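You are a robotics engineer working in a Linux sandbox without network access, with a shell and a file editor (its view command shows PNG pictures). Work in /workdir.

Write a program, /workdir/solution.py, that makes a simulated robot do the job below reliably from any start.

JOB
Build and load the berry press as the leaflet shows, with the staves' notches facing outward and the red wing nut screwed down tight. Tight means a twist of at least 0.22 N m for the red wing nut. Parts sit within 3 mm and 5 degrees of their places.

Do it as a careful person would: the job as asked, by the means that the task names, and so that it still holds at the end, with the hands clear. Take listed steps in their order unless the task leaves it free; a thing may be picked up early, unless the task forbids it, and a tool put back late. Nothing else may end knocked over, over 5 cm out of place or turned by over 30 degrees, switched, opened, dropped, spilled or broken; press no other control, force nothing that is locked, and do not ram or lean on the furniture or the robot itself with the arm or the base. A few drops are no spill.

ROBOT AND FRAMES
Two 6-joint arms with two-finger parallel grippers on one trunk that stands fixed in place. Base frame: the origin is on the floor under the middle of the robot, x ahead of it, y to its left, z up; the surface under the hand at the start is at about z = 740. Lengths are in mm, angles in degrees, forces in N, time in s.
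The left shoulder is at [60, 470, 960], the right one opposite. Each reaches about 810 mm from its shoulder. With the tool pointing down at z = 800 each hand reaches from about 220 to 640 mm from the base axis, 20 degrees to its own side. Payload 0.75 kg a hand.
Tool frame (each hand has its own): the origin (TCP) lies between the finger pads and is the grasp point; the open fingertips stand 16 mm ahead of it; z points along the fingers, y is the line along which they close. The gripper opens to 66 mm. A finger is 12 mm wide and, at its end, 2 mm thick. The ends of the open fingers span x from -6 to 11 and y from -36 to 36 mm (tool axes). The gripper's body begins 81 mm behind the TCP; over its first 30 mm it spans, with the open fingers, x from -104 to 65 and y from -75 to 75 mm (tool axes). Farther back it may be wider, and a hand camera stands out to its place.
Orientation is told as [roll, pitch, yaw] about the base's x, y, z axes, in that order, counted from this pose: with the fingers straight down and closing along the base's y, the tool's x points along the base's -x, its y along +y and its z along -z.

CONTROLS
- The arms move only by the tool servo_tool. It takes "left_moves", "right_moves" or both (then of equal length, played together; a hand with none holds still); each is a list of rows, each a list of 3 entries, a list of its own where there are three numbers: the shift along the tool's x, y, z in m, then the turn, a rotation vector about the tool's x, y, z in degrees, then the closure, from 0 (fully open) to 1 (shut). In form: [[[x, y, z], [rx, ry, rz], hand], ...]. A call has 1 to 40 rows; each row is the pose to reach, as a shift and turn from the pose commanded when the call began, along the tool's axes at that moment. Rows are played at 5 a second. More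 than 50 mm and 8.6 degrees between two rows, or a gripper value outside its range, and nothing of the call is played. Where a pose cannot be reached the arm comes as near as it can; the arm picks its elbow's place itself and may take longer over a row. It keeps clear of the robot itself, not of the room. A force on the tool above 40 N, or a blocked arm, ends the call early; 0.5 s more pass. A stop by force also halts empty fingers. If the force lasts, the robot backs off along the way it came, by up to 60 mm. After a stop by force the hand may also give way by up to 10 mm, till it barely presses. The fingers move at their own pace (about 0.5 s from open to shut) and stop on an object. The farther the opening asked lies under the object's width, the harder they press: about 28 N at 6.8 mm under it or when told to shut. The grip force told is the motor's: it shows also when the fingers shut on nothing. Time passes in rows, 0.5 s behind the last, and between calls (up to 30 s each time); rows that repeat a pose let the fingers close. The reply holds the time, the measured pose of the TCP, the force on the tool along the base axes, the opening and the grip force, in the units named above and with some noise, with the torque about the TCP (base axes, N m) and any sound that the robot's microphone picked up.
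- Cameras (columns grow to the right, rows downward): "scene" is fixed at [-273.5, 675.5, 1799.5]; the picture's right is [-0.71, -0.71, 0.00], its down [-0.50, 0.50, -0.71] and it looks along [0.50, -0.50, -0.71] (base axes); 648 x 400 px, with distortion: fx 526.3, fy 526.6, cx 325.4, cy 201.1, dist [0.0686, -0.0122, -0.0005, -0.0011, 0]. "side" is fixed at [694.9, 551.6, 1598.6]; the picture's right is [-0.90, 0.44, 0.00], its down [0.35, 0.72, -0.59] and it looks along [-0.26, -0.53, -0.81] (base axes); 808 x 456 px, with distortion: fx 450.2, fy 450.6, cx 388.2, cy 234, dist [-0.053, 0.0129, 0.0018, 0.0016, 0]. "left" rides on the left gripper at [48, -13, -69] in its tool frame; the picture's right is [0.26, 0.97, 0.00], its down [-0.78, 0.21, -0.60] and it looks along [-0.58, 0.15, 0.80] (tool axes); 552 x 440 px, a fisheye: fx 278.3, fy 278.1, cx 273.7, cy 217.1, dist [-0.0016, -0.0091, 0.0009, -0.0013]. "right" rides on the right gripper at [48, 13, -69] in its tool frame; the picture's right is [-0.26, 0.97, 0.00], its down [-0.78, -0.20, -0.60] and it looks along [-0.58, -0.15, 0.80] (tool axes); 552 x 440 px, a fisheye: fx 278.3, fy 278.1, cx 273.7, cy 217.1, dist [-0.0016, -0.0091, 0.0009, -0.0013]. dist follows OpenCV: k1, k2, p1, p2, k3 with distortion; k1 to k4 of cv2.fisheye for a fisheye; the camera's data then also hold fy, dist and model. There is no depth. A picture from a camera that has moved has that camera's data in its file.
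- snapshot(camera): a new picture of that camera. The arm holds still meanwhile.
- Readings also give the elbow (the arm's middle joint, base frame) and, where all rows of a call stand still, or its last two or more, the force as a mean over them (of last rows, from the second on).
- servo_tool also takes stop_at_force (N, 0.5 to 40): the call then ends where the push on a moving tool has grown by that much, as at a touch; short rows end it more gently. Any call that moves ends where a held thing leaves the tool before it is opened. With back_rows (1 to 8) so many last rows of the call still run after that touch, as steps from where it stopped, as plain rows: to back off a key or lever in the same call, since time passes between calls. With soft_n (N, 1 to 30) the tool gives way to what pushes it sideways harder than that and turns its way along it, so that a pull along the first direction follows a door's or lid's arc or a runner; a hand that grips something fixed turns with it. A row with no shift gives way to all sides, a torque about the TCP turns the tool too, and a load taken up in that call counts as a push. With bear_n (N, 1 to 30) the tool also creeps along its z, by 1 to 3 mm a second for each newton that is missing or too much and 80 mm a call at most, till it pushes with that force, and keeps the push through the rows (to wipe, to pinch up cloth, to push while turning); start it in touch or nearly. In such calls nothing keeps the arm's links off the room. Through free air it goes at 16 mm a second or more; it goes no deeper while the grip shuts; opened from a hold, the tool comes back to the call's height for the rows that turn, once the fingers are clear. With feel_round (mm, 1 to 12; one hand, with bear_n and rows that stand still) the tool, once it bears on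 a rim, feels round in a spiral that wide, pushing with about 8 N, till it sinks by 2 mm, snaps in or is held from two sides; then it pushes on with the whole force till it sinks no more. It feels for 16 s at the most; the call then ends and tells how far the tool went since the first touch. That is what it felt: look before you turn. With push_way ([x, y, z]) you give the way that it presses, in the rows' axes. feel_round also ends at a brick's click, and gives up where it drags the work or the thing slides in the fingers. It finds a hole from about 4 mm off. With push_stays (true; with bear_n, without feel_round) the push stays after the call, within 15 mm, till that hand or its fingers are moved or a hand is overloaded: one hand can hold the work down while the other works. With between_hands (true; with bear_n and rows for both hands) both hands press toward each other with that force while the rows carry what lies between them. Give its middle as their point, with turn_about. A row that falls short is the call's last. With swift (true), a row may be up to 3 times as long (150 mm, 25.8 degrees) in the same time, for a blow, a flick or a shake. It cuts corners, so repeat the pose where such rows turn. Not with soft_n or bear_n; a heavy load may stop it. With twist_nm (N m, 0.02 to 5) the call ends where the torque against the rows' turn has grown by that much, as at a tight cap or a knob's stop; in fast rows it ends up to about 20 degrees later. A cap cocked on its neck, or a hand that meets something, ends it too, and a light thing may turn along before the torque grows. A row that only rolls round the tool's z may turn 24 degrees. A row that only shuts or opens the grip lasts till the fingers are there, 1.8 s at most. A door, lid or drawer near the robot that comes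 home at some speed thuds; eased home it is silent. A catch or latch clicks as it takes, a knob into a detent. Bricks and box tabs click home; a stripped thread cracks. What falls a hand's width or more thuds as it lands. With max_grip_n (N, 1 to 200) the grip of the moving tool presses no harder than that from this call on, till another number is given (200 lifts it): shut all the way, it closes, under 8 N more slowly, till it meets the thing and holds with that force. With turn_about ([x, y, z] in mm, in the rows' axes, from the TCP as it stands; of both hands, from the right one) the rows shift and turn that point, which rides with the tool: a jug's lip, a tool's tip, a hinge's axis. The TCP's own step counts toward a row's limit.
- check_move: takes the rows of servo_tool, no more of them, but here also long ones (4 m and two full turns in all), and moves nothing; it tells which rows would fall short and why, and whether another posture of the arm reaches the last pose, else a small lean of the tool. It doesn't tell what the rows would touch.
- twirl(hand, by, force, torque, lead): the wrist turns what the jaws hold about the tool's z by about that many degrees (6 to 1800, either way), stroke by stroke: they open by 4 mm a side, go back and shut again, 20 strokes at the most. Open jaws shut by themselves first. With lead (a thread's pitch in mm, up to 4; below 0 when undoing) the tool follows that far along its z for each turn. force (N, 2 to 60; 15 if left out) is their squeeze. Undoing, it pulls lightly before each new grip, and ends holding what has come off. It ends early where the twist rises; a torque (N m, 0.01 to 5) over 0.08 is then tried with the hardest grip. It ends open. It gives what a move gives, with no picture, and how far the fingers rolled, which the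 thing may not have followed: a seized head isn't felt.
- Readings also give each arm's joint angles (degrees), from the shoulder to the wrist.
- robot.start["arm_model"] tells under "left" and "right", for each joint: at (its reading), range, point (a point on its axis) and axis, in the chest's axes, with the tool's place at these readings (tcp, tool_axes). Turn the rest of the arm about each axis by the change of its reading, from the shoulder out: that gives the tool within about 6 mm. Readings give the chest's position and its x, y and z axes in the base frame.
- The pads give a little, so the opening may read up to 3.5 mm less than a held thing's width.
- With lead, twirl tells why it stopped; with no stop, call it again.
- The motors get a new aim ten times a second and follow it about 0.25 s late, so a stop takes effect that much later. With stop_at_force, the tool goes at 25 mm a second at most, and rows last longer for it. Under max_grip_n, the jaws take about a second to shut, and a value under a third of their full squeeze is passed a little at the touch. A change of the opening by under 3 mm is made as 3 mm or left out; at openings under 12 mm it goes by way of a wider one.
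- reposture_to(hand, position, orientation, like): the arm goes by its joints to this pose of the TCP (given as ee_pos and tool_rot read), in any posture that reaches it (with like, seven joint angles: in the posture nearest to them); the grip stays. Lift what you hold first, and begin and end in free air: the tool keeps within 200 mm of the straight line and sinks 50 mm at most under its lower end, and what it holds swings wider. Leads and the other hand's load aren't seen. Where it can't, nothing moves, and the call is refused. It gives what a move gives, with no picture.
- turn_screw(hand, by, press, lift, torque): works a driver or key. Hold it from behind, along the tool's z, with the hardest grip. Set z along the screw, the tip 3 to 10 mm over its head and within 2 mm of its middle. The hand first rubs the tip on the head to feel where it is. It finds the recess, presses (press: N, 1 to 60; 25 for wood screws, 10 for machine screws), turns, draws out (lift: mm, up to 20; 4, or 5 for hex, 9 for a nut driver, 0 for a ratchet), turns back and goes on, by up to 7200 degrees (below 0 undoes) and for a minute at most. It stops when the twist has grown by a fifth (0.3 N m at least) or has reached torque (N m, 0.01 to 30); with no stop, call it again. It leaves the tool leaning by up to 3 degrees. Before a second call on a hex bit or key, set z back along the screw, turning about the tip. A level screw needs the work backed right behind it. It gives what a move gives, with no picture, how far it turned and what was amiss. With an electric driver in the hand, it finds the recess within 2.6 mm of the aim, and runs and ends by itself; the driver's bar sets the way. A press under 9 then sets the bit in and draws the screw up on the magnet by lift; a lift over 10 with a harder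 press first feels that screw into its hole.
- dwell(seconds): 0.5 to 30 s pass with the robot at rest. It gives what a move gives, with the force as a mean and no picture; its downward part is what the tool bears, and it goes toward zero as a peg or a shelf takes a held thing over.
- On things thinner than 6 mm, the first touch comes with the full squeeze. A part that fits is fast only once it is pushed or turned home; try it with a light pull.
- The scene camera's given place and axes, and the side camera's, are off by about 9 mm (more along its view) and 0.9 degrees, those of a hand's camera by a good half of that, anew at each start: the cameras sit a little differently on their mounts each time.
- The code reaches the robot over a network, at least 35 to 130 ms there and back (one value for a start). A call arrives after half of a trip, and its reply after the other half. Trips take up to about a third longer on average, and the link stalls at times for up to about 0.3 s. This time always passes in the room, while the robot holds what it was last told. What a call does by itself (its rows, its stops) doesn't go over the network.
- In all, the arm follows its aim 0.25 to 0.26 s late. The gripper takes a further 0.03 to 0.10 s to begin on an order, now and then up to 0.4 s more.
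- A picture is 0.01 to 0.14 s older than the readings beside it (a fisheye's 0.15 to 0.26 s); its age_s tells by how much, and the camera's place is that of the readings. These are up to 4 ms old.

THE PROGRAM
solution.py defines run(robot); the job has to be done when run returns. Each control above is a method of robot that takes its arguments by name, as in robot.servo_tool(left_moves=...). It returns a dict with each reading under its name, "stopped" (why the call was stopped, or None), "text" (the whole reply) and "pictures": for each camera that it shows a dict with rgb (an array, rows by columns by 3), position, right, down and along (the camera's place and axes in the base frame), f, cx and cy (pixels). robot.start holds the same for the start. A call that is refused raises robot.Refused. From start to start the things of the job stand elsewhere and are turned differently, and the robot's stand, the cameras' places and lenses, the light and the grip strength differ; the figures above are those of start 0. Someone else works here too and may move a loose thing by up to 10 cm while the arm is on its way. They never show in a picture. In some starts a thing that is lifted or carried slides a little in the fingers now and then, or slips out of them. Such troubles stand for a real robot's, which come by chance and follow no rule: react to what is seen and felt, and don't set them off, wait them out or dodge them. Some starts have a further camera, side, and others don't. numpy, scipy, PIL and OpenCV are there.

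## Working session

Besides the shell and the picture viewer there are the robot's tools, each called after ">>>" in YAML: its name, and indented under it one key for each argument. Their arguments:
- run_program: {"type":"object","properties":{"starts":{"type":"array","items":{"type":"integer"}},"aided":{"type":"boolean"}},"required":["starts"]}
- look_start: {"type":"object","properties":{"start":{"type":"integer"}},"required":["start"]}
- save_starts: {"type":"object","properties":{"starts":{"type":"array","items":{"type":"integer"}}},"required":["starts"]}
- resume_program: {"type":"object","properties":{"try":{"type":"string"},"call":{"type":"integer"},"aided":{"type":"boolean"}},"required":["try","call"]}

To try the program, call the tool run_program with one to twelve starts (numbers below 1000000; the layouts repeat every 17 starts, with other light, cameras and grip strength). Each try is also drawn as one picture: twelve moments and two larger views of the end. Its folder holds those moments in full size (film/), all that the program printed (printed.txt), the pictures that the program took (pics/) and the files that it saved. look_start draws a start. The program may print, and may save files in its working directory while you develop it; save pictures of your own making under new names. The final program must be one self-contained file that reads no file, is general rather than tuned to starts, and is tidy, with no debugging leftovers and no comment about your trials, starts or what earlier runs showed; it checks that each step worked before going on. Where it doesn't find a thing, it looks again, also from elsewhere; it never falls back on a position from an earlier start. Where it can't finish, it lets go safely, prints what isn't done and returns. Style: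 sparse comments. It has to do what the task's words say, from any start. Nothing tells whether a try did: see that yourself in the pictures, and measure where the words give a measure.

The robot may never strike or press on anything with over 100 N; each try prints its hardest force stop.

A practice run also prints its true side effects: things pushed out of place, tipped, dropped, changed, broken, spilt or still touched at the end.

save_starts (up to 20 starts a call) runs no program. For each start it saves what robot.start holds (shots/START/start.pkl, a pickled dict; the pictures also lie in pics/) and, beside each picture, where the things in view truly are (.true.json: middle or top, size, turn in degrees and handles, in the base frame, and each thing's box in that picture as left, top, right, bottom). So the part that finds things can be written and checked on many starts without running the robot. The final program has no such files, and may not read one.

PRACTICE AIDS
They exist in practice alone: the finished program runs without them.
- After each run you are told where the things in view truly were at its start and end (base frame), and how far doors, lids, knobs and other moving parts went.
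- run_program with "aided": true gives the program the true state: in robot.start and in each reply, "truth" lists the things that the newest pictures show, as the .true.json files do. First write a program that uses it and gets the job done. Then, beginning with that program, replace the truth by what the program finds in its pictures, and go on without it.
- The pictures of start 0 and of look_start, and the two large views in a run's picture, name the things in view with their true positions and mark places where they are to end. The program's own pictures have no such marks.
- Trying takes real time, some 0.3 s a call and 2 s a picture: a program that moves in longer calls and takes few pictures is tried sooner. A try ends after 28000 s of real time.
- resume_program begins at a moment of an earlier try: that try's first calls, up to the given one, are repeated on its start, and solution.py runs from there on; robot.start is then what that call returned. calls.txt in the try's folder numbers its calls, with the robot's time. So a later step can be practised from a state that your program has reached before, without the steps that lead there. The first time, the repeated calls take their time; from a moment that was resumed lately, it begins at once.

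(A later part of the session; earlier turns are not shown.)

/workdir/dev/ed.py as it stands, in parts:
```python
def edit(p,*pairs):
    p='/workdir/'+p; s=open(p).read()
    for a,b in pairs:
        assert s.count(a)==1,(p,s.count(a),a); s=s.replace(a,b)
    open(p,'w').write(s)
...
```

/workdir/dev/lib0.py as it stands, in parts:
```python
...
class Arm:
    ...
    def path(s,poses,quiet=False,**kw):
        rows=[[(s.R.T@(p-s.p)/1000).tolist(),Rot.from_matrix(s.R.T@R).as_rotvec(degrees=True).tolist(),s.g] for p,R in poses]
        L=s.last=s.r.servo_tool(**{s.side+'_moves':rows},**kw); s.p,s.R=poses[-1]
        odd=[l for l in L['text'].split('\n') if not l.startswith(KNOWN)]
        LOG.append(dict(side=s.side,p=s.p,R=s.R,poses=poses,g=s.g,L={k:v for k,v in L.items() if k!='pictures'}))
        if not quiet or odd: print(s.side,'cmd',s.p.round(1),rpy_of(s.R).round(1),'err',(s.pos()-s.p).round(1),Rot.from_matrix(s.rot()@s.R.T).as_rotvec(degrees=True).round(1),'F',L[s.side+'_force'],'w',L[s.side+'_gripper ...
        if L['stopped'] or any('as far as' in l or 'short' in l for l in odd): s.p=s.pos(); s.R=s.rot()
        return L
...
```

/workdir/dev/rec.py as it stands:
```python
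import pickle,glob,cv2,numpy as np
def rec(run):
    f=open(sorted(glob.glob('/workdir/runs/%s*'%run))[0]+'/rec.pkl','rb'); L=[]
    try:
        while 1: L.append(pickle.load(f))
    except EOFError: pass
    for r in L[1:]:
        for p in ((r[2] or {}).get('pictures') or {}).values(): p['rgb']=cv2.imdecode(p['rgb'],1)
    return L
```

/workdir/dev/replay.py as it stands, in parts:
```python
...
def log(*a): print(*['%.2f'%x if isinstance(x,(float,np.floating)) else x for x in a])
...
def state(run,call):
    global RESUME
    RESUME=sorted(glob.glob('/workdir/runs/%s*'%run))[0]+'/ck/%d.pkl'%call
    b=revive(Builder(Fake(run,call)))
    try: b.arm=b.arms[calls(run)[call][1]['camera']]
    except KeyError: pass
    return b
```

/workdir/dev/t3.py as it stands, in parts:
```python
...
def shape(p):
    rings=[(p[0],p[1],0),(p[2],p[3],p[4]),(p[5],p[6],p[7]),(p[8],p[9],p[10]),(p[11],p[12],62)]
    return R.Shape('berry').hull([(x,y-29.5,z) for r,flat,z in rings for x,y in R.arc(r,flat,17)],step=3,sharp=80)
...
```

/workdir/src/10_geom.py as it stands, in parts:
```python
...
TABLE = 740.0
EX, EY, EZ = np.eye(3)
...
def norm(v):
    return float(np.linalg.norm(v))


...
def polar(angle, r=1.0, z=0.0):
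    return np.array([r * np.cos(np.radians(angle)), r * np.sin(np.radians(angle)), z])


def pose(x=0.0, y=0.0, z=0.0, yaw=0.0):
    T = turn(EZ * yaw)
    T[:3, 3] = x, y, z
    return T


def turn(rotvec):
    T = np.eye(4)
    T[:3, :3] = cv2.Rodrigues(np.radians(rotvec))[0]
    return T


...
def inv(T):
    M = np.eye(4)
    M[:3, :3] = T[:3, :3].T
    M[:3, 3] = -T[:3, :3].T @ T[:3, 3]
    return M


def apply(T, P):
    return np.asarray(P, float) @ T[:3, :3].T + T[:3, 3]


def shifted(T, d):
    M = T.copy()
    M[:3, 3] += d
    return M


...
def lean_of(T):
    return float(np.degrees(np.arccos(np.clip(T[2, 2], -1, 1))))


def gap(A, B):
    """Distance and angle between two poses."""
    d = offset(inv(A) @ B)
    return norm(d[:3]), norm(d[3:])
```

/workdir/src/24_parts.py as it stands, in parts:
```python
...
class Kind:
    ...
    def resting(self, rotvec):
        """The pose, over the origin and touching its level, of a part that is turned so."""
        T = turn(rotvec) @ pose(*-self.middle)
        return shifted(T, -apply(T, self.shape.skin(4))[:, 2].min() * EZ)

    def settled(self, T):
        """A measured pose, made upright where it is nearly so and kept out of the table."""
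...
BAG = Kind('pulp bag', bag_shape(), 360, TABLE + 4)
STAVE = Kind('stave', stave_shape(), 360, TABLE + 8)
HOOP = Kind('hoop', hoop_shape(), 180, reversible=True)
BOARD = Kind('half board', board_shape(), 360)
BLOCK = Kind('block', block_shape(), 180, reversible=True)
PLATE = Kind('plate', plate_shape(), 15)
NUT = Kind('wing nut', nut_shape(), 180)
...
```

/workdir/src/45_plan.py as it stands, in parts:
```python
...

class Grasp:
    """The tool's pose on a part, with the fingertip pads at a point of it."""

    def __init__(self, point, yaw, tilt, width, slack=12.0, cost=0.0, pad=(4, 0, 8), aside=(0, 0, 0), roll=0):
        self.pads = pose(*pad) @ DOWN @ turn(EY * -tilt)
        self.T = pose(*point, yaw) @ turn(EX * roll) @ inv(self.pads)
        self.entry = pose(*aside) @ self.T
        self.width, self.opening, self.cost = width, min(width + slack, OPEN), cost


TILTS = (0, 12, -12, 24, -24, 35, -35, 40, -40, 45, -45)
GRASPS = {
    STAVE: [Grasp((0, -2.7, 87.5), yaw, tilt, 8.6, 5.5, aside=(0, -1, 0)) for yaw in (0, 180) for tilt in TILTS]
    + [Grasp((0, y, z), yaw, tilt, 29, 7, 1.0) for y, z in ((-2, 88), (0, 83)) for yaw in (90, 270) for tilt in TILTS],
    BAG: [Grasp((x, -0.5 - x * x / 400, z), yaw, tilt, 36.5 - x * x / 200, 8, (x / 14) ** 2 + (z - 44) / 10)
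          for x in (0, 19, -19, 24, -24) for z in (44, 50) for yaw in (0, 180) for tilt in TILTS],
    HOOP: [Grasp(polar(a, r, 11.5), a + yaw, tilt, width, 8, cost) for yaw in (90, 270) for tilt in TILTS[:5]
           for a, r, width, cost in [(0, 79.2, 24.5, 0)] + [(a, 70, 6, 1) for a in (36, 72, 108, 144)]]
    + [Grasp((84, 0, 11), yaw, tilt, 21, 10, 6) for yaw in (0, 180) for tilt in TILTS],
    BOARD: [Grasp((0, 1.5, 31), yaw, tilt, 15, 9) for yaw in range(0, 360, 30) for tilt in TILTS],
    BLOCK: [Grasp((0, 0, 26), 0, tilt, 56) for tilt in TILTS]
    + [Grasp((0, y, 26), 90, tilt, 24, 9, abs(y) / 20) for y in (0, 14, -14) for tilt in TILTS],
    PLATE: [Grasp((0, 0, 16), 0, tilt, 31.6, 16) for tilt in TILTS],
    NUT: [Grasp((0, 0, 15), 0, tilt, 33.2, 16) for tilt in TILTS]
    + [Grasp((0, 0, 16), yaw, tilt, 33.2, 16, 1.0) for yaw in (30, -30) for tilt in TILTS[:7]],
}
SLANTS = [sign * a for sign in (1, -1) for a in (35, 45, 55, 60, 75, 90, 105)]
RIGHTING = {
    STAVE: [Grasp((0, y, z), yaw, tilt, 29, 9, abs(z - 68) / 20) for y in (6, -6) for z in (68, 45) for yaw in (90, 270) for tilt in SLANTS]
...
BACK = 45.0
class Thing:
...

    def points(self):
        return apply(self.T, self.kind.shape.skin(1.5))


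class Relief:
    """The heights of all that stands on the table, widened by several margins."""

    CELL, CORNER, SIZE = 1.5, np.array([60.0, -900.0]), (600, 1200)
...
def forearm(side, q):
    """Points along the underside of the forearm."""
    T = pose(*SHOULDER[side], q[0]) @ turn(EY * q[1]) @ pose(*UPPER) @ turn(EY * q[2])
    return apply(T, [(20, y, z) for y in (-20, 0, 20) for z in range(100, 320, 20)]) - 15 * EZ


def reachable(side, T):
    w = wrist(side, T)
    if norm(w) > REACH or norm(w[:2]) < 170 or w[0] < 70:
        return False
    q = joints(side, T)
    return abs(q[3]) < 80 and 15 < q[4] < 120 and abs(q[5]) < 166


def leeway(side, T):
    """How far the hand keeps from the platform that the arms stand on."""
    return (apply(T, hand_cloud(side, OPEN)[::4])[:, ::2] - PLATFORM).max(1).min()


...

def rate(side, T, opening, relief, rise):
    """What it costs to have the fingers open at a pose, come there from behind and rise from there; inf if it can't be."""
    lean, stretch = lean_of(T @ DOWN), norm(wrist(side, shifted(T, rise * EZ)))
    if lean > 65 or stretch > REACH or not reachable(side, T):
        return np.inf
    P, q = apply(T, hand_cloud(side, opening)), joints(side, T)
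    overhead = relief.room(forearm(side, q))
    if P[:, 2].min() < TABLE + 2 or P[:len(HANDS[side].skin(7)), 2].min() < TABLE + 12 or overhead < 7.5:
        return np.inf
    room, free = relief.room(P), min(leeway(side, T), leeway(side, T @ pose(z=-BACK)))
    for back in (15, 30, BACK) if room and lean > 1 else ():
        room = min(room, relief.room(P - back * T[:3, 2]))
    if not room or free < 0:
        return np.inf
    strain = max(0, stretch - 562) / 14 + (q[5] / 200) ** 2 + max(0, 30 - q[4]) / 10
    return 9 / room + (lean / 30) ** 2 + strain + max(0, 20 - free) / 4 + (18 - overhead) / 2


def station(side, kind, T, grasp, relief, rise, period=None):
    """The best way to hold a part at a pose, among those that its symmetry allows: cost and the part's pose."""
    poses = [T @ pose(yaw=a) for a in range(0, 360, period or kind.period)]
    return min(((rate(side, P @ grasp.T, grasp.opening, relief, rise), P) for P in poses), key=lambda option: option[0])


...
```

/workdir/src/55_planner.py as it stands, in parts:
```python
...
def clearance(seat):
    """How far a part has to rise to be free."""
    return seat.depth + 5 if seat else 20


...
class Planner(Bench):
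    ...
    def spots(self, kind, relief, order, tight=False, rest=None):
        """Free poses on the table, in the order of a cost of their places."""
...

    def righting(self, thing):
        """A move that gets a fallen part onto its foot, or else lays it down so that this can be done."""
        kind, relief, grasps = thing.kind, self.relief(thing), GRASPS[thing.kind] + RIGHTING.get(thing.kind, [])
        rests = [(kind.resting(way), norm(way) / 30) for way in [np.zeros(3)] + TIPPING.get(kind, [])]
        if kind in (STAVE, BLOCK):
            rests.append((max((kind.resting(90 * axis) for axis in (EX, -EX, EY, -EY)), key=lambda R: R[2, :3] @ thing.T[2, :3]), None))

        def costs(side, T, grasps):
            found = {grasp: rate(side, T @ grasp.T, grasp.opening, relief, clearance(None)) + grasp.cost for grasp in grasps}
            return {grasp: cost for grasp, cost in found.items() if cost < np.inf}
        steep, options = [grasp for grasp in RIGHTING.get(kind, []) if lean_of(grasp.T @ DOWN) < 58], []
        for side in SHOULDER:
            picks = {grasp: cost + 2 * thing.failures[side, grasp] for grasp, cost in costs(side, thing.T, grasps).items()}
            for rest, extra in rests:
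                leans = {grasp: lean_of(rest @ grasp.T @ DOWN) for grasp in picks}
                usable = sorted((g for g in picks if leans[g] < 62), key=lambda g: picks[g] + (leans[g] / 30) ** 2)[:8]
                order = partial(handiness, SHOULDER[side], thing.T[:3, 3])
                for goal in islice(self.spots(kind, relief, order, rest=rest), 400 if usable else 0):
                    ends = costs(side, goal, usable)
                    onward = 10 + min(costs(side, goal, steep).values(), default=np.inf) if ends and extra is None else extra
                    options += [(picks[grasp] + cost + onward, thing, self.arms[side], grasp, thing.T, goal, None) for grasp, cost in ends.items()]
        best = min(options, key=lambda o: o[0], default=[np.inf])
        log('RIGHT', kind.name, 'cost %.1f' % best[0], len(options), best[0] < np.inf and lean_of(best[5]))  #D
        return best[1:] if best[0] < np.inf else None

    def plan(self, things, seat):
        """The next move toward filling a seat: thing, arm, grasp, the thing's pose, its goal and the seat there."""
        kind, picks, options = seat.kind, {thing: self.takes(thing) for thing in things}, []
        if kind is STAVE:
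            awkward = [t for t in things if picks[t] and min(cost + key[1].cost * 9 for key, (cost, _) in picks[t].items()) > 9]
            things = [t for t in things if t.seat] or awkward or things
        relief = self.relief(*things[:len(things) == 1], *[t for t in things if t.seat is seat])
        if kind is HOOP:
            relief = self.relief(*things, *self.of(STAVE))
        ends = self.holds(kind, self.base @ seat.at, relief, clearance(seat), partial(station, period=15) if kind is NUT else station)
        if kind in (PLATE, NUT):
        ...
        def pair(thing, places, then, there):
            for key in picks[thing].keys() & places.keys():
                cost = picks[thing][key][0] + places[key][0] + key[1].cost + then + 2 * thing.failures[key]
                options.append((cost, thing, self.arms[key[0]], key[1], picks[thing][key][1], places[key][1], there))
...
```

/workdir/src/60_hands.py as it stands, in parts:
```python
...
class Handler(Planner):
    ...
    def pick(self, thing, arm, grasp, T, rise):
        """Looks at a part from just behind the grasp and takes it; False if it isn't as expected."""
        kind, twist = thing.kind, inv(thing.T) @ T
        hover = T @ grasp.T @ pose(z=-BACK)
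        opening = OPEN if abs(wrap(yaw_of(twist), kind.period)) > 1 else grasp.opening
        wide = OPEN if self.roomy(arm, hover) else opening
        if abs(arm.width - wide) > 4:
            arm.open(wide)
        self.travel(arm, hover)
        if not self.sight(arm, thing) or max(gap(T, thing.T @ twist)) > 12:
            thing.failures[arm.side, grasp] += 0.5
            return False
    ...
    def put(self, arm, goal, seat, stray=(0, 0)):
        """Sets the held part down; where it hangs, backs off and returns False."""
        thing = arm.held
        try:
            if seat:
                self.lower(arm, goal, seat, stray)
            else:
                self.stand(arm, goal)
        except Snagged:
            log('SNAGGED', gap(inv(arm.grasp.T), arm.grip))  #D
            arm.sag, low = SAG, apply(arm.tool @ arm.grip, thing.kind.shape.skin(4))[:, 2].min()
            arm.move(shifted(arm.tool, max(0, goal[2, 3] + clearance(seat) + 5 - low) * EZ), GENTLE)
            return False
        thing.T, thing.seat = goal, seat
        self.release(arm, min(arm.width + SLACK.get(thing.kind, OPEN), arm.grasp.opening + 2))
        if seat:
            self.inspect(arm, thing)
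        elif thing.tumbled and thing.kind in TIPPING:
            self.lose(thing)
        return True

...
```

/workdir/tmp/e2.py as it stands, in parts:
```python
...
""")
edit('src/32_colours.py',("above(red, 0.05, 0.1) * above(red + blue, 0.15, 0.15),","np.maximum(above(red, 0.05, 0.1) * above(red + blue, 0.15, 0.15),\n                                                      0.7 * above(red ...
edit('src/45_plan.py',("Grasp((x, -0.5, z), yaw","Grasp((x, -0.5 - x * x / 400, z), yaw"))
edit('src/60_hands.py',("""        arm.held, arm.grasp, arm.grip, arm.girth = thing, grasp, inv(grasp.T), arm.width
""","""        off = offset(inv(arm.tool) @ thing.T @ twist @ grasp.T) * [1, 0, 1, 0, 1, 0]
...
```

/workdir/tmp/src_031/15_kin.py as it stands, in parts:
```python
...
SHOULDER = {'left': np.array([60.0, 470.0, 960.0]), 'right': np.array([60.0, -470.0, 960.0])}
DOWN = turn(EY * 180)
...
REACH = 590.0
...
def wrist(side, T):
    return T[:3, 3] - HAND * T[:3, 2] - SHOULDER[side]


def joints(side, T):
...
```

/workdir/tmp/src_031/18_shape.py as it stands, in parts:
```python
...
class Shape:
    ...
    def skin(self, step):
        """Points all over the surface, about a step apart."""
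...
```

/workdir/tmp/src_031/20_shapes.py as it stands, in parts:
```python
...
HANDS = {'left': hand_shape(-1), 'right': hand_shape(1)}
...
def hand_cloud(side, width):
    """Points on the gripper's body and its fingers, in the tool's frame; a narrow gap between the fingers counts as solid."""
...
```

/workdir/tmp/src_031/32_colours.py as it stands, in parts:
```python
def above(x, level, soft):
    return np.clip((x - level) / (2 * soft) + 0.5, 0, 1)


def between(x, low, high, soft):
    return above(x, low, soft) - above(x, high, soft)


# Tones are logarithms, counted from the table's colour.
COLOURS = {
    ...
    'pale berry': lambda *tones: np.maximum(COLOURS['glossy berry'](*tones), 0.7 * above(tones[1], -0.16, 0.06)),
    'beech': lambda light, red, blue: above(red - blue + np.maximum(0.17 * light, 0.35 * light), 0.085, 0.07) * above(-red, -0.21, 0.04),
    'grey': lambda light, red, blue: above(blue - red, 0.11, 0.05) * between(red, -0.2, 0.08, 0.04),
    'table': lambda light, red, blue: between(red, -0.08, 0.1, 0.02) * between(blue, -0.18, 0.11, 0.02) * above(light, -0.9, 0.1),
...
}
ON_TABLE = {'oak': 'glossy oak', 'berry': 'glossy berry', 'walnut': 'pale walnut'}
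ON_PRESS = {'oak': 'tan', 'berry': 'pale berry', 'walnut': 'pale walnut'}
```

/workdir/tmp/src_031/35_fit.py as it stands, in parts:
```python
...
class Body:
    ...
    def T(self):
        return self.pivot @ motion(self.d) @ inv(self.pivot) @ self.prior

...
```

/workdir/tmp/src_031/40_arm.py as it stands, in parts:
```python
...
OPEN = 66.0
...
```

```bash
cd /workdir && cat dev/replay.py dev/drop.py dev/ed.py && cat dev/harness.py | head -120; ls; ls tries 2>/dev/null | tail -3
```

```text
"""state(run,call) -> builder at that checkpoint, whose arms' picture() gives the recorded one"""
from tools import *
from rec import rec as _rec
import functools,time
use(globals()); exec(open('/workdir/dev/harness.py').read())
def log(*a): print(*['%.2f'%x if isinstance(x,(float,np.floating)) else x for x in a])
SHOWN=[]
def overlay(view,bodies,s=2,label=''):
    B=list(bodies.values()) if isinstance(bodies,dict) else bodies; th=solids(view,B); G=[]
    for b in B:
        for sh,at in b.parts if b.seen else ():
            t=Trace(view,sh,b.placed(view)@at,th); G+=[(t.uv[t.rim],(0,255,255) if b.held else (0,0,255)),(t.uv[~t.rim],(255,255,0) if b.held else (255,0,255))]
    return draw(view.pic['rgb'],G,s=s,label=label)
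def show(view,bodies): SHOWN.append((view,bodies))
def out(L,cols=2,crop=None,s=1):
    if os.path.exists('/workdir/tmp/a.png'): os.remove('/workdir/tmp/a.png')
    if crop: L=[a[crop[1]:crop[3],crop[0]:crop[2]] for a in L]
    grid([cv2.resize(a,None,fx=s,fy=s,interpolation=cv2.INTER_AREA) for a in L],cols)
@functools.lru_cache(3)
def calls(run): return {r[2]['call']:r for r in _rec(run)[1:] if r[2]}
class Fake(_Rec):
    start=pickle.load(open('/workdir/shots/0/start.pkl','rb'))
    def __init__(s,run,call): s.run,s.call=run,call
    def snapshot(s,camera): return calls(s.run)[s.call][2]
def state(run,call):
    global RESUME
    RESUME=sorted(glob.glob('/workdir/runs/%s*'%run))[0]+'/ck/%d.pkl'%call
    b=revive(Builder(Fake(run,call)))
    try: b.arm=b.arms[calls(run)[call][1]['camera']]
    except KeyError: pass
    return b

# dev: lets parts fall on purpose
_D = dict(n=0, due=0, rng=None, on=True)
_pick, _send = Handler.pick, Arm.send
def _dpick(self, thing, arm, grasp, T, rise):
    fresh = thing.kind is STAVE and not thing.tumbled and thing.T[2, 3] > TABLE + 5 and not thing.seat
    ok = _pick(self, thing, arm, grasp, T, rise)
    if ok and fresh:
        _D['n'] += 1
        if _D['n'] in (2, 5, 8): _D['due'] = int(_D['rng'].integers(3, 14))
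    return ok
def _dsend(self, commands, **options):
    if _D['due'] and self.held and len(commands) > 10:
        r, _D['due'] = min(_D['due'], len(commands) - 3), 0
        poses = [forward(self.side, q) for q in [self.command] + commands[:r + 2]]
        steps = [offset(inv(poses[0]) @ T) for T in poses[1:]]
        self.play([[(d[:3] / 1000).tolist(), d[3:].tolist(), 1.0 if i < r - 1 else max(0, 1 - (self.width + 12) / 66)] for i, d in enumerate(steps)], commands[r + 1])
        self.close(200); log('TESTDROP', r)
        raise Slipped('the held thing left the tool')
    return _send(self, commands, **options)
Handler.pick, Arm.send = _dpick, _dsend
def _trial(self, thing):
    rng, kind = _D['rng'], thing.kind
    for _ in range(3):
        picks = self.takes(thing); side, grasp = min(picks, key=lambda k: picks[k][0] + k[1].cost); arm = self.arms[side]
        if self.pick(thing, arm, grasp, picks[side, grasp][1], 20): break
    else: return 'no pick'
    try:
        goal = lean_to_reach(side, pose(*self.base[:2, 3], 1010, heading(self.base[:3, 3] - SHOULDER[side])) @ DOWN, np.zeros(3))
        if kind in (BOARD, NUT, BLOCK) and rng.random() < 0.75:
            for T in islice(self.spots(kind, self.relief(thing), partial(handiness, SHOULDER[side], thing.T[:3, 3])), 0, 400, 7):
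                G = pose(*T[:2, 3], rng.uniform(860, 930), rng.uniform(0, 360)) @ turn(polar(rng.uniform(0, 360), rng.uniform(70, 120))) @ inv(arm.grip)
                if lean_of(G @ DOWN) < 64 and rate(side, G, 66, self.relief(thing), 20) < 12: break
            else: G = None
            if G is not None:
                self.travel(arm, G); arm.closure = 0; arm.send([arm.command] * 4); arm.close(200); log('TESTDROP tilted'); raise Slipped('x')
        _D['due'] = int(rng.integers(4, 15)); self.travel(arm, goal); _D['due'] = 0
        arm.closure = 0; arm.send([arm.command] * 4); arm.close(200); raise Slipped('x')
    except Slipped: self.recover(arm)
    first = lean_of(thing.T)
    for n in range(5):
        if not thing.tumbled: break
        self.carry(self.righting(thing), kind)
    return 'lean %.0f -> %.0f moves %d' % (first, lean_of(thing.T), n)
def _build(self):
    self.persist(self.survey); _D['rng'] = np.random.default_rng(int(abs(self.base[0, 3]) * 100))
    def guard(name, f, *a):
        try: r = f(*a)
        except Exception as e:
            r = 'FAIL %r' % e; log(_tb.format_exc()) if not isinstance(e, Unfinished) else 0
            if self.busy.held: self.leave()
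        log('RESULT', name, r); print(name[:5], r, end='; ')
    if STAVES: self.persist(self.draw_base); guard('staves', self.persist, self.fill, SEATS[STAVE])
    for kind, i in TRIALS:
        if self.of(kind): guard(kind.name, _trial, self, self.of(kind)[0])
STAVES, TRIALS = True, [(BOARD, 0), (BOARD, 1), (BLOCK, 0), (BLOCK, 1), (NUT, 0), (NUT, 0), (PLATE, 0), (HOOP, 0), (BAG, 0)]
Builder.build = _build
def edit(p,*pairs):
    p='/workdir/'+p; s=open(p).read()
    for a,b in pairs:
        assert s.count(a)==1,(p,s.count(a),a); s=s.replace(a,b)
    open(p,'w').write(s)
def between(p,a,b,new):
    p='/workdir/'+p; s=open(p).read(); i=s.index(a); j=s.index(b,i+1) if b else len(s); open(p,'w').write(s[:i]+new+s[j:])


# ---------------------------------------------------------------- dev harness
import pickle as _pk, time as _time, os as _os, traceback as _tb, sys as _sys
np.set_printoptions(precision=1, suppress=True, linewidth=200)
RESUME = None
_S = dict(calls=0, pics=0, t0=_time.time(), log=None, rec=None, clock=0, shows=0)
def log(*a):
    if _S['log'] is None: _S['log'] = open('log.txt', 'w')
    print('[%d %.0f]' % (_S['calls'], _S['clock']), *['%.2f' % x if isinstance(x, (float, np.floating)) else x for x in a], file=_S['log'], flush=True)
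def show(view, bodies):
    _os.makedirs('ov', exist_ok=True); B = list(bodies.values()); th = solids(view, B)
    a = (255 * (view.pic['rgb'][:, :, ::-1] / 255.) ** .7).astype(np.uint8); a = cv2.resize(a, None, fx=2, fy=2, interpolation=cv2.INTER_CUBIC)
    for b in B:
        for s, at in b.parts if b.seen else ():
            t = Trace(view, s, b.placed(view) @ at, th)
            for u, r in zip(t.uv, t.rim): cv2.circle(a, tuple((((u + .5) * 2 - .5) * 16).astype(int).tolist()), 14, (0, 255, 255) if b.held else (0, 0, 255) if r else (255, 0, 255), -1, cv2.LINE_AA, 4)
    _S['shows'] += 1; cv2.imwrite('ov/%03d_%d.jpg' % (_S['calls'], _S['shows']), a[::-1, ::-1], [1, 85])
class _Pk(_pk.Pickler):
    def persistent_id(s, o):
        if isinstance(o, _Rec): return ('robot',)
        if isinstance(o, Kind): return ('kind', [k for k, v in globals().items() if v is o][0])
        if isinstance(o, Grasp): return ('grasp', *[(list(GRASPS).index(k), w.index(o)) for k, v in GRASPS.items() for w in [v + RIGHTING.get(k, [])] if o in w][0])
        if isinstance(o, Seat): return ('seat', list(SEATS).index(o.kind), SEATS[o.kind].index(o))
    def reducer_override(s, o):
        if type(o) in (Arm, Thing): return (dict, (), None, None, iter([('__cls', type(o).__name__)] + list(o.__dict__.items())))
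        return NotImplemented
def true_error(b, t):
    tr = _S.get('truth') or []; tr = tr.get('things', tr) if isinstance(tr, dict) else tr
    base = [x for x in tr if x['name'] == 'press base']; p = apply(t.T, t.kind.middle)
    c = [x for x in tr if x['name'].split()[-1] == t.kind.name.split()[-1] and norm(x['centre'] - p) < 14]
    if not c or not t.seat: return ''
    B = pose(*base[0]['centre'][:2], TABLE, yaw_of(b.base)) @ pose(y=8.4) if base else b.base
    S = B @ t.seat.at; d = apply(inv(S), c[0]['centre'])
    return 'TRUE%s %s yaw %.1f tilt %s base %s' % ('' if base else '?', d[:3] - [0, 0, t.kind.middle[2]], wrap(c[0]['yaw'] - yaw_of(S), 180), c[0]['tilt'], (B - b.base)[:2, 3])
def true_pose(kind, T):
    tr = _S.get('truth') or []; tr = tr.get('things', tr) if isinstance(tr, dict) else tr; p = apply(T, kind.middle)
    c = sorted([x for x in tr if x['name'].split()[-1] == kind.name.split()[-1]], key=lambda x: norm(x['centre'] - p))
    return 'TRUE %s tilt %s' % (p - c[0]['centre'], c[0]['tilt']) if c else ''
def mark(b, name):
    _os.makedirs('ck', exist_ok=True); log('MARK', name, 'real %.0f' % (_time.time() - _S['t0']))
    _keep(b)
def _keep(b):
    try: _os.makedirs('ck', exist_ok=True); _Pk(open('ck/%d.pkl' % _S['calls'], 'wb')).dump(b.__dict__)
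    except Exception as e: log('NOKEEP', e)
def revive(b):
    _S['b'] = b
    if not RESUME: return b
    class U(_pk.Unpickler):
        def persistent_load(s, p): return b.arms['left'].robot if p[0] == 'robot' else globals()[p[1]] if p[0] == 'kind' else (lambda k: GRASPS[k] + RIGHTING.get(k, []))(list(GRASPS)[p[1]])[p[2]] if p[0] == 'grasp' else SEATS[list(SEATS)[p[1]]][p[2]]
    memo = {}
    def back(o):
        if id(o) in memo: return memo[id(o)]
        if isinstance(o, dict) and '__cls' in o:
            x = memo[id(o)] = object.__new__(globals()[o['__cls']]); x.__dict__.update({k: back(v) if k != 'reply' else v for k, v in o.items() if k != '__cls'}); return x
        if isinstance(o, Counter): return o
        if isinstance(o, dict): return {k: back(v) for k, v in o.items()}
        return [back(v) for v in o] if isinstance(o, list) else o
    d = U(open(RESUME, 'rb')).load(); b.__dict__.update(back(d)); _S['calls'] = int(RESUME.split('/')[-1][:-4]); return b
class _Rec:
    def __init__(s, r): s.r, s.start, s.Refused = r, r.start, r.Refused; s.f = open('rec.pkl', 'wb'); _pk.dump({k: v for k, v in r.start.items() if k != 'pictures'}, s.f)
    def __getattr__(s, name):
        def call(**kw):
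            try: out = getattr(s.r, name)(**kw)
            except s.Refused as e: log('REFUSED', name, e); _pk.dump((name, kw, None), s.f); raise
            _S['calls'] += 1; _S['clock'] = out.get('clock', _S['clock'])
            keep = dict(out); _S['truth'] = out.get('truth', _S.get('truth'))
            if out.get('pictures'): keep['pictures'] = {k: dict(p, rgb=cv2.imencode('.png', p['rgb'])[1]) for k, p in out['pictures'].items()}
            keep['call'] = _S['calls']; _pk.dump((name, kw, keep), s.f); s.f.flush()
            if name == 'snapshot' and _S.get('b'): _keep(_S['b'])
            if 'sound' in out['text'].lower() or 'hear' in out['text'].lower(): log('SOUND', [l for l in out['text'].split('\n') if 'sound' in l.lower() or 'hear' in l.lower()])
            return out
        return call
_run = run
def run(robot):
    try: _run(_Rec(robot))
    except Exception: log(_tb.format_exc()); print(_tb.format_exc().split('\n')[-2][:100])
    log('END real %.0f' % (_time.time() - _S['t0']))
build.py
dev
lg
pics
runs
shots
solution.py
src
start0
tmp
```

```bash
cd /workdir && cp -r src tmp/src_032 && cat > tmp/e1.py <<'EOF'
import sys; sys.path.insert(0,'/workdir/dev')
from ed import *
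edit('src/32_colours.py',
("# Tones are logarithms", '''def beech(shading):
    return lambda light, red, blue: above(red - blue + np.maximum(shading * light, 0.35 * light), 0.085, 0.07) * above(-red, -0.21, 0.04)


# Tones are logarithms'''),
("""    'beech': lambda light, red, blue: above(red - blue + np.maximum(0.17 * light, 0.35 * light), 0.085, 0.07) * above(-red, -0.21, 0.04),
""","""    'beech': beech(0.35), 'near beech': beech(0.28), 'shaded beech': beech(0.17),
"""),
("'berry': 'glossy berry', 'walnut': 'pale walnut'}","'berry': 'glossy berry', 'walnut': 'pale walnut', 'beech': 'near beech'}"),
("'berry': 'pale berry', 'walnut': 'pale walnut'}","'berry': 'pale berry', 'walnut': 'pale walnut', 'beech': 'shaded beech'}"))
between('src/45_plan.py','class Grasp:','TILTS = (','''class Grasp:
    """The tool's pose on a part, with the fingertip pads at a point of it. The open fingers come in at `entry`."""

    def __init__(self, point, yaw, tilt, width, slack=12.0, cost=0.0, pad=(4, 0, 8), aside=(0, 0, 0), roll=0, skew=0 * EX):
        self.pads = pose(*pad) @ DOWN @ turn(EY * -tilt)
        self.T = pose(*point, yaw) @ turn(EX * roll) @ inv(self.pads)
        self.entry = pose(*aside) @ self.T @ pose(*pad) @ turn(skew) @ inv(pose(*pad))
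        self.width, self.opening, self.cost = width, min(width + slack, OPEN), cost

    def fouls(self, kind):
        """Whether the part would meet the hand anywhere but at the pads."""
        x, y, z = apply(inv(self.T), kind.shape.skin(4)).T
        return ((z < -55) | ((z < 18) & (abs(x - 2) < 13 - 0.3 * z) & (abs(y) > self.width / 2 + 2))).any()


def pinches(kind, across, width, sites, depths, skews=()):
    """Grasps from all round a closing axis, the fingertips that far past points of a part; closing turns it out of a skew."""
    yaw, roll = {'x': (90, 0), 'y': (0, 0), 'z': (0, 90)}[across]
    grasps = []
    for site, depth, flip, tilt in product(sites, depths, (0, 180), range(0, 360, 15)):
        cost = norm(site - kind.middle) / 30 + (max(depths) - depth) / 6
        ways = [Grasp(site, yaw, tilt, width, 9 + min(norm(skew) / 2, 9), cost + norm(skew) / 8, (4, 0, 16 - depth), roll=roll + flip, skew=skew)
                for skew in (0 * EX, *skews)]
        grasps += ways * (not ways[0].fouls(kind))
    return grasps


''')
between('src/45_plan.py','SLANTS = [','BACK = ','''SKEWS = (20 * EX, -20 * EX, 20 * EZ, -20 * EZ)
STAVE_SITES, BLOCK_SITES = [(0, 0, z) for z in (14, 32, 50, 68)], [(0, 0, 18), (0, 15, 18)]
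RIGHTING = {
    BAG: pinches(BAG, 'z', 62, [(x, -abs(x) / 6, 31) for x in (0, 22, -22)], [4]) + pinches(BAG, 'y', 37, [(0, 0, 31)], [-8, 4], SKEWS),
    STAVE: pinches(STAVE, 'x', 29, STAVE_SITES, [0, 3], SKEWS) + pinches(STAVE, 'y', 14, STAVE_SITES, [-4, 3], SKEWS),
    HOOP: [],
    BOARD: pinches(BOARD, 'z', 13.7, [polar(a, 45, 6.9) - 26.5 * EY for a in range(15, 166, 25)], [8], SKEWS[:2])
    + pinches(BOARD, 'y', 45.5, [(0, 3.8, 6.9)], [4]),
    BLOCK: pinches(BLOCK, 'x', 23, BLOCK_SITES, [-3, 3], SKEWS) + pinches(BLOCK, 'z', 35, BLOCK_SITES, [-3, 3], SKEWS)
    + pinches(BLOCK, 'y', 56, BLOCK_SITES[:1], [-3, 3]),
    PLATE: pinches(PLATE, 'z', 5.5, [(0, 30, 2.7)], [6], (40 * EX, -40 * EX)),
    NUT: pinches(NUT, 'y', 33.2, [(0, 0, 12)], [8], SKEWS) + pinches(NUT, 'z', 24.8, [(0, 10, 12.4)], [8], SKEWS)
    + pinches(NUT, 'y', 10.6, [(30, 0, 16)], [6], SKEWS) + pinches(NUT, 'z', 19, [(27, 0, 15)], [3]),
}
TIPPING = {  # turns from which a part falls onto its foot
    BAG: [polar(60, 36), polar(-60, 36), polar(120, 30), polar(-120, 30)],
    BOARD: [a * EX for a in (30, 45, 55)],
    PLATE: [a * EX for a in (45, 55)],
    NUT: [a * EX for a in (36, -36, 42, -42)] + [a * EY for a in (40, -40, 60, -60, 76, -76)],
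}
LYING = {  # turns at which it stays lying
    BAG: [90 * EX, -90 * EX],
    STAVE: [90 * EX, -90 * EX, 90 * EY, -90 * EY],
    BOARD: [90 * EX, 127 * EX],
    BLOCK: [90 * EX, -90 * EX, 90 * EY, -90 * EY],
    PLATE: [180 * EX],
    NUT: [90 * EX, -90 * EX, 180 * EX],
}
''')
edit('src/45_plan.py',
('''    def points(self):
        return apply(self.T, self.kind.shape.skin(1.5))
''','''    def points(self):
        return apply(self.T, self.kind.shape.skin(1.5))

    def distrust(self, side, grasp):
        """What earlier failures of this grasp and of ones like it add to its cost."""
        return sum(2 * n / (1 + sum(gap(other.entry, grasp.entry)) / 25) for (hand, other), n in self.failures.items() if hand == side)
'''))
between('src/45_plan.py','def rate(','def station(','''def slant(side, T, opening):
    """What the hand's lean at a pose costs; inf if it lies too flat or meets the table."""
    lean = lean_of(T @ DOWN)
    if lean > 65:
        return np.inf
    heights = hand_cloud(side, opening) @ T[2, :3] + T[2, 3] - TABLE
    return (lean / 30) ** 2 if heights.min() > 2 and heights[:len(HANDS[side].skin(7))].min() > 12 else np.inf


def rate(side, T, opening, relief, rise):
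    """What it costs to have the fingers open at a pose, come there from behind and rise from there; inf if it can't be."""
    leaning, stretch = slant(side, T, opening), norm(wrist(side, shifted(T, rise * EZ)))
    if leaning == np.inf or stretch > REACH or not reachable(side, T) or not reachable(side, T @ pose(z=-BACK), REACH + BACK):
        return np.inf
    P, q = apply(T, hand_cloud(side, opening)), joints(side, T)
    room = relief.room(P)
    for back in (15, 30, BACK) if room and lean_of(T @ DOWN) > 1 else ():
        room = min(room, relief.room(P - back * T[:3, 2]))
    if not room:
        return np.inf
    overhead, free = relief.room(forearm(side, q)), min(leeway(side, T), leeway(side, T @ pose(z=-BACK)))
    if overhead < 7.5 or free < 0:
        return np.inf
    strain = max(0, stretch - 562) / 14 + (q[5] / 200) ** 2 + max(0, 30 - q[4]) / 10
    return 9 / room + leaning + strain + max(0, 20 - free) / 4 + (18 - overhead) / 2


''')
edit('src/45_plan.py',('''def reachable(side, T):
    w = wrist(side, T)
    if norm(w) > REACH or''','''def reachable(side, T, reach=REACH):
    w = wrist(side, T)
    if norm(w) > reach or'''))
between('src/55_planner.py','    def righting(','    def plan(','''    def righting(self, thing):
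        """A move that gets a fallen part onto its foot, or else lays it down where this can be done."""
        kind, relief, options = thing.kind, self.relief(thing), []
        feet = [(kind.resting(way), 0) for way in (0 * EX, 180 * EX)[:1 + kind.reversible]]
        feet += [(kind.resting(way), 1 + norm(way) / 30) for way in TIPPING.get(kind, [])]
        lying = [(kind.resting(way), None) for way in LYING.get(kind, [])]
        twins = [thing.T @ pose(yaw=a) for a in range(0, 360, max(kind.period, 30))]
        for side in SHOULDER:
            def cost(T, grasp):
                return rate(side, T, grasp.opening, relief, clearance(None))

            def best(prices, count):
                return sorted((grasp for grasp in prices if prices[grasp] < np.inf), key=prices.get)[:count]

            def bare(T, grasp):
                return slant(side, shifted(T, TABLE * EZ), grasp.opening)
            picks = {g: min(((cost(T @ g.entry, g), T) for T in twins), key=lambda way: way[0]) for g in GRASPS[kind] + RIGHTING[kind]}
            prices = {g: price + g.cost + thing.distrust(side, g) for g, (price, _) in picks.items() if price < np.inf}
            finishes = {g: g.cost + min(bare(rest @ g.T, g) + extra for rest, extra in feet) for g in RIGHTING[kind] if prices}
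            for rest, extra in feet + lying:
                usable, enough = best({g: price + bare(rest @ g.T, g) for g, price in prices.items()}, 10), len(options) + 100
                onward = best({g: price + bare(rest @ g.entry, g) for g, price in finishes.items() if extra is None}, 12)
                order = partial(handiness, SHOULDER[side], thing.T[:3, 3])
                for goal in islice(self.spots(kind, relief, order, rest=rest), 400 if usable and (onward or extra is not None) else 0):
                    ends = {g: prices[g] + cost(goal @ g.T, g) for g in usable}
                    if min(ends.values()) < np.inf:
                        then = 4 + min(finishes[g] + cost(goal @ g.entry, g) for g in onward) if onward else extra
                        options += [(ends[g] + then, thing, self.arms[side], g, picks[g][1], goal, None) for g in best(ends, 10) if then < np.inf]
                    if len(options) > enough:
                        break
        choice = min(options, key=lambda o: o[0], default=[np.inf])
        log('RIGHT', kind.name, 'cost %.1f' % choice[0], len(options), choice[0] < np.inf and lean_of(choice[5]))  #D
        return choice[1:] if choice[0] < np.inf else None

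''')
edit('src/55_planner.py',("+ then + 2 * thing.failures[key]","+ then + thing.distrust(*key)"))
edit('src/60_hands.py',("hover = T @ grasp.T @ pose(z=-BACK)","hover = T @ grasp.entry @ pose(z=-BACK)"),
("thing.T, thing.seat = goal, seat\n","thing.T, thing.seat = goal if seat else thing.kind.settled(goal), seat\n"))
EOF
python3 tmp/e1.py && python3 build.py && cat > dev/rt.py <<'EOF'
import sys
from replay import *
print({k.name:len(v) for k,v in RIGHTING.items()})
for a in sys.argv[1:]:
    st,call=a.split(':'); run='032*_%s'%st
    import glob
    d=[x for x in glob.glob('/workdir/runs/032*') if x.endswith('start%s'%st) or x.endswith('_%s'%st)]
    run=os.path.basename(d[0]); cks=sorted(int(os.path.basename(f)[:-4]) for f in glob.glob(d[0]+'/ck/*.pkl'))
    c=min([k for k in cks if k>int(call)]); b=state(run,c)
    for t in b.things:
        if t.tumbled:
            t0=time.time(); m=b.righting(t)
            print(a,c,t.kind.name,apply(t.T,t.kind.middle),'lean %.0f'%lean_of(t.T),'%.1fs'%(time.time()-t0), m and (m[1].side,'w',m[2].width,'gc %.1f'%m[2].cost,'lean %.0f -> %.0f'%(lean_of(m[3]@m[2].entry@DOWN),lean_of(m[4]@m[2].T@DOWN))))
EOF
ls runs | tail -8; cd dev && time python3 rt.py 100:396 101:560 103:454 106:480 101:706 103:668 108:621 108:693
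```

```text
2440 lines
031_start78
031_start79
032_start100
032_start101
032_start103
032_start105
032_start106
032_start108
{'pulp bag': 612, 'stave': 3630, 'hoop': 0, 'half board': 588, 'block': 2016, 'plate': 84, 'wing nut': 632}
RIGHT stave cost 11.9 305 0.00
100:396 398 stave [336.  -24.7 755.2] lean 82 4.5s ('right', 'w', 29, 'gc 3.1', 'lean 23 -> 60')
RIGHT stave cost 19.7 102 90.00
101:560 563 stave [459.9 357.  751.5] lean 89 0.9s ('left', 'w', 29, 'gc 3.7', 'lean 23 -> 15')
RIGHT stave cost 7.1 215 0.00
103:454 456 stave [597.2 287.3 768.9] lean 89 1.2s ('left', 'w', 29, 'gc 0.1', 'lean 44 -> 45')
RIGHT stave cost 16.4 102 90.00
106:480 483 stave [442.7 276.3 747.8] lean 89 0.9s ('left', 'w', 29, 'gc 1.6', 'lean 16 -> 15')
RIGHT stave cost 19.7 103 90.00
101:706 709 stave [459.9 357.  751.5] lean 89 0.9s ('left', 'w', 29, 'gc 3.7', 'lean 23 -> 15')
RIGHT block cost 11.5 518 0.00
101:706 709 block [532.3 369.7 757.6] lean 73 2.7s ('left', 'w', 56, 'gc 1.0', 'lean 28 -> 45')
RIGHT stave cost 13.3 206 0.00
103:668 670 stave [598.  286.8 766.9] lean 108 1.3s ('left', 'w', 29, 'gc 3.0', 'lean 46 -> 60')
RIGHT block cost inf 0 False
103:668 670 block [420.5  99.3 815.3] lean 83 0.5s None
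RIGHT wing nut cost 12.1 393 42.00
103:668 670 wing nut [626.3 -88.3 756.7] lean 91 1.6s ('right', 'w', 24.8, 'gc 2.8', 'lean 27 -> 50')
RIGHT half board cost inf 0 False
108:621 623 half board [ 572.8 -173.7  758.7] lean 125 0.2s None
RIGHT half board cost inf 0 False
108:693 695 half board [ 572.8 -173.7  758.7] lean 125 0.2s None
RIGHT block cost inf 0 False
108:693 695 block [ 606.3 -163.6  758.5] lean 7 0.3s None
real	0m22.540s
user	0m22.687s
sys	0m0.902s
```

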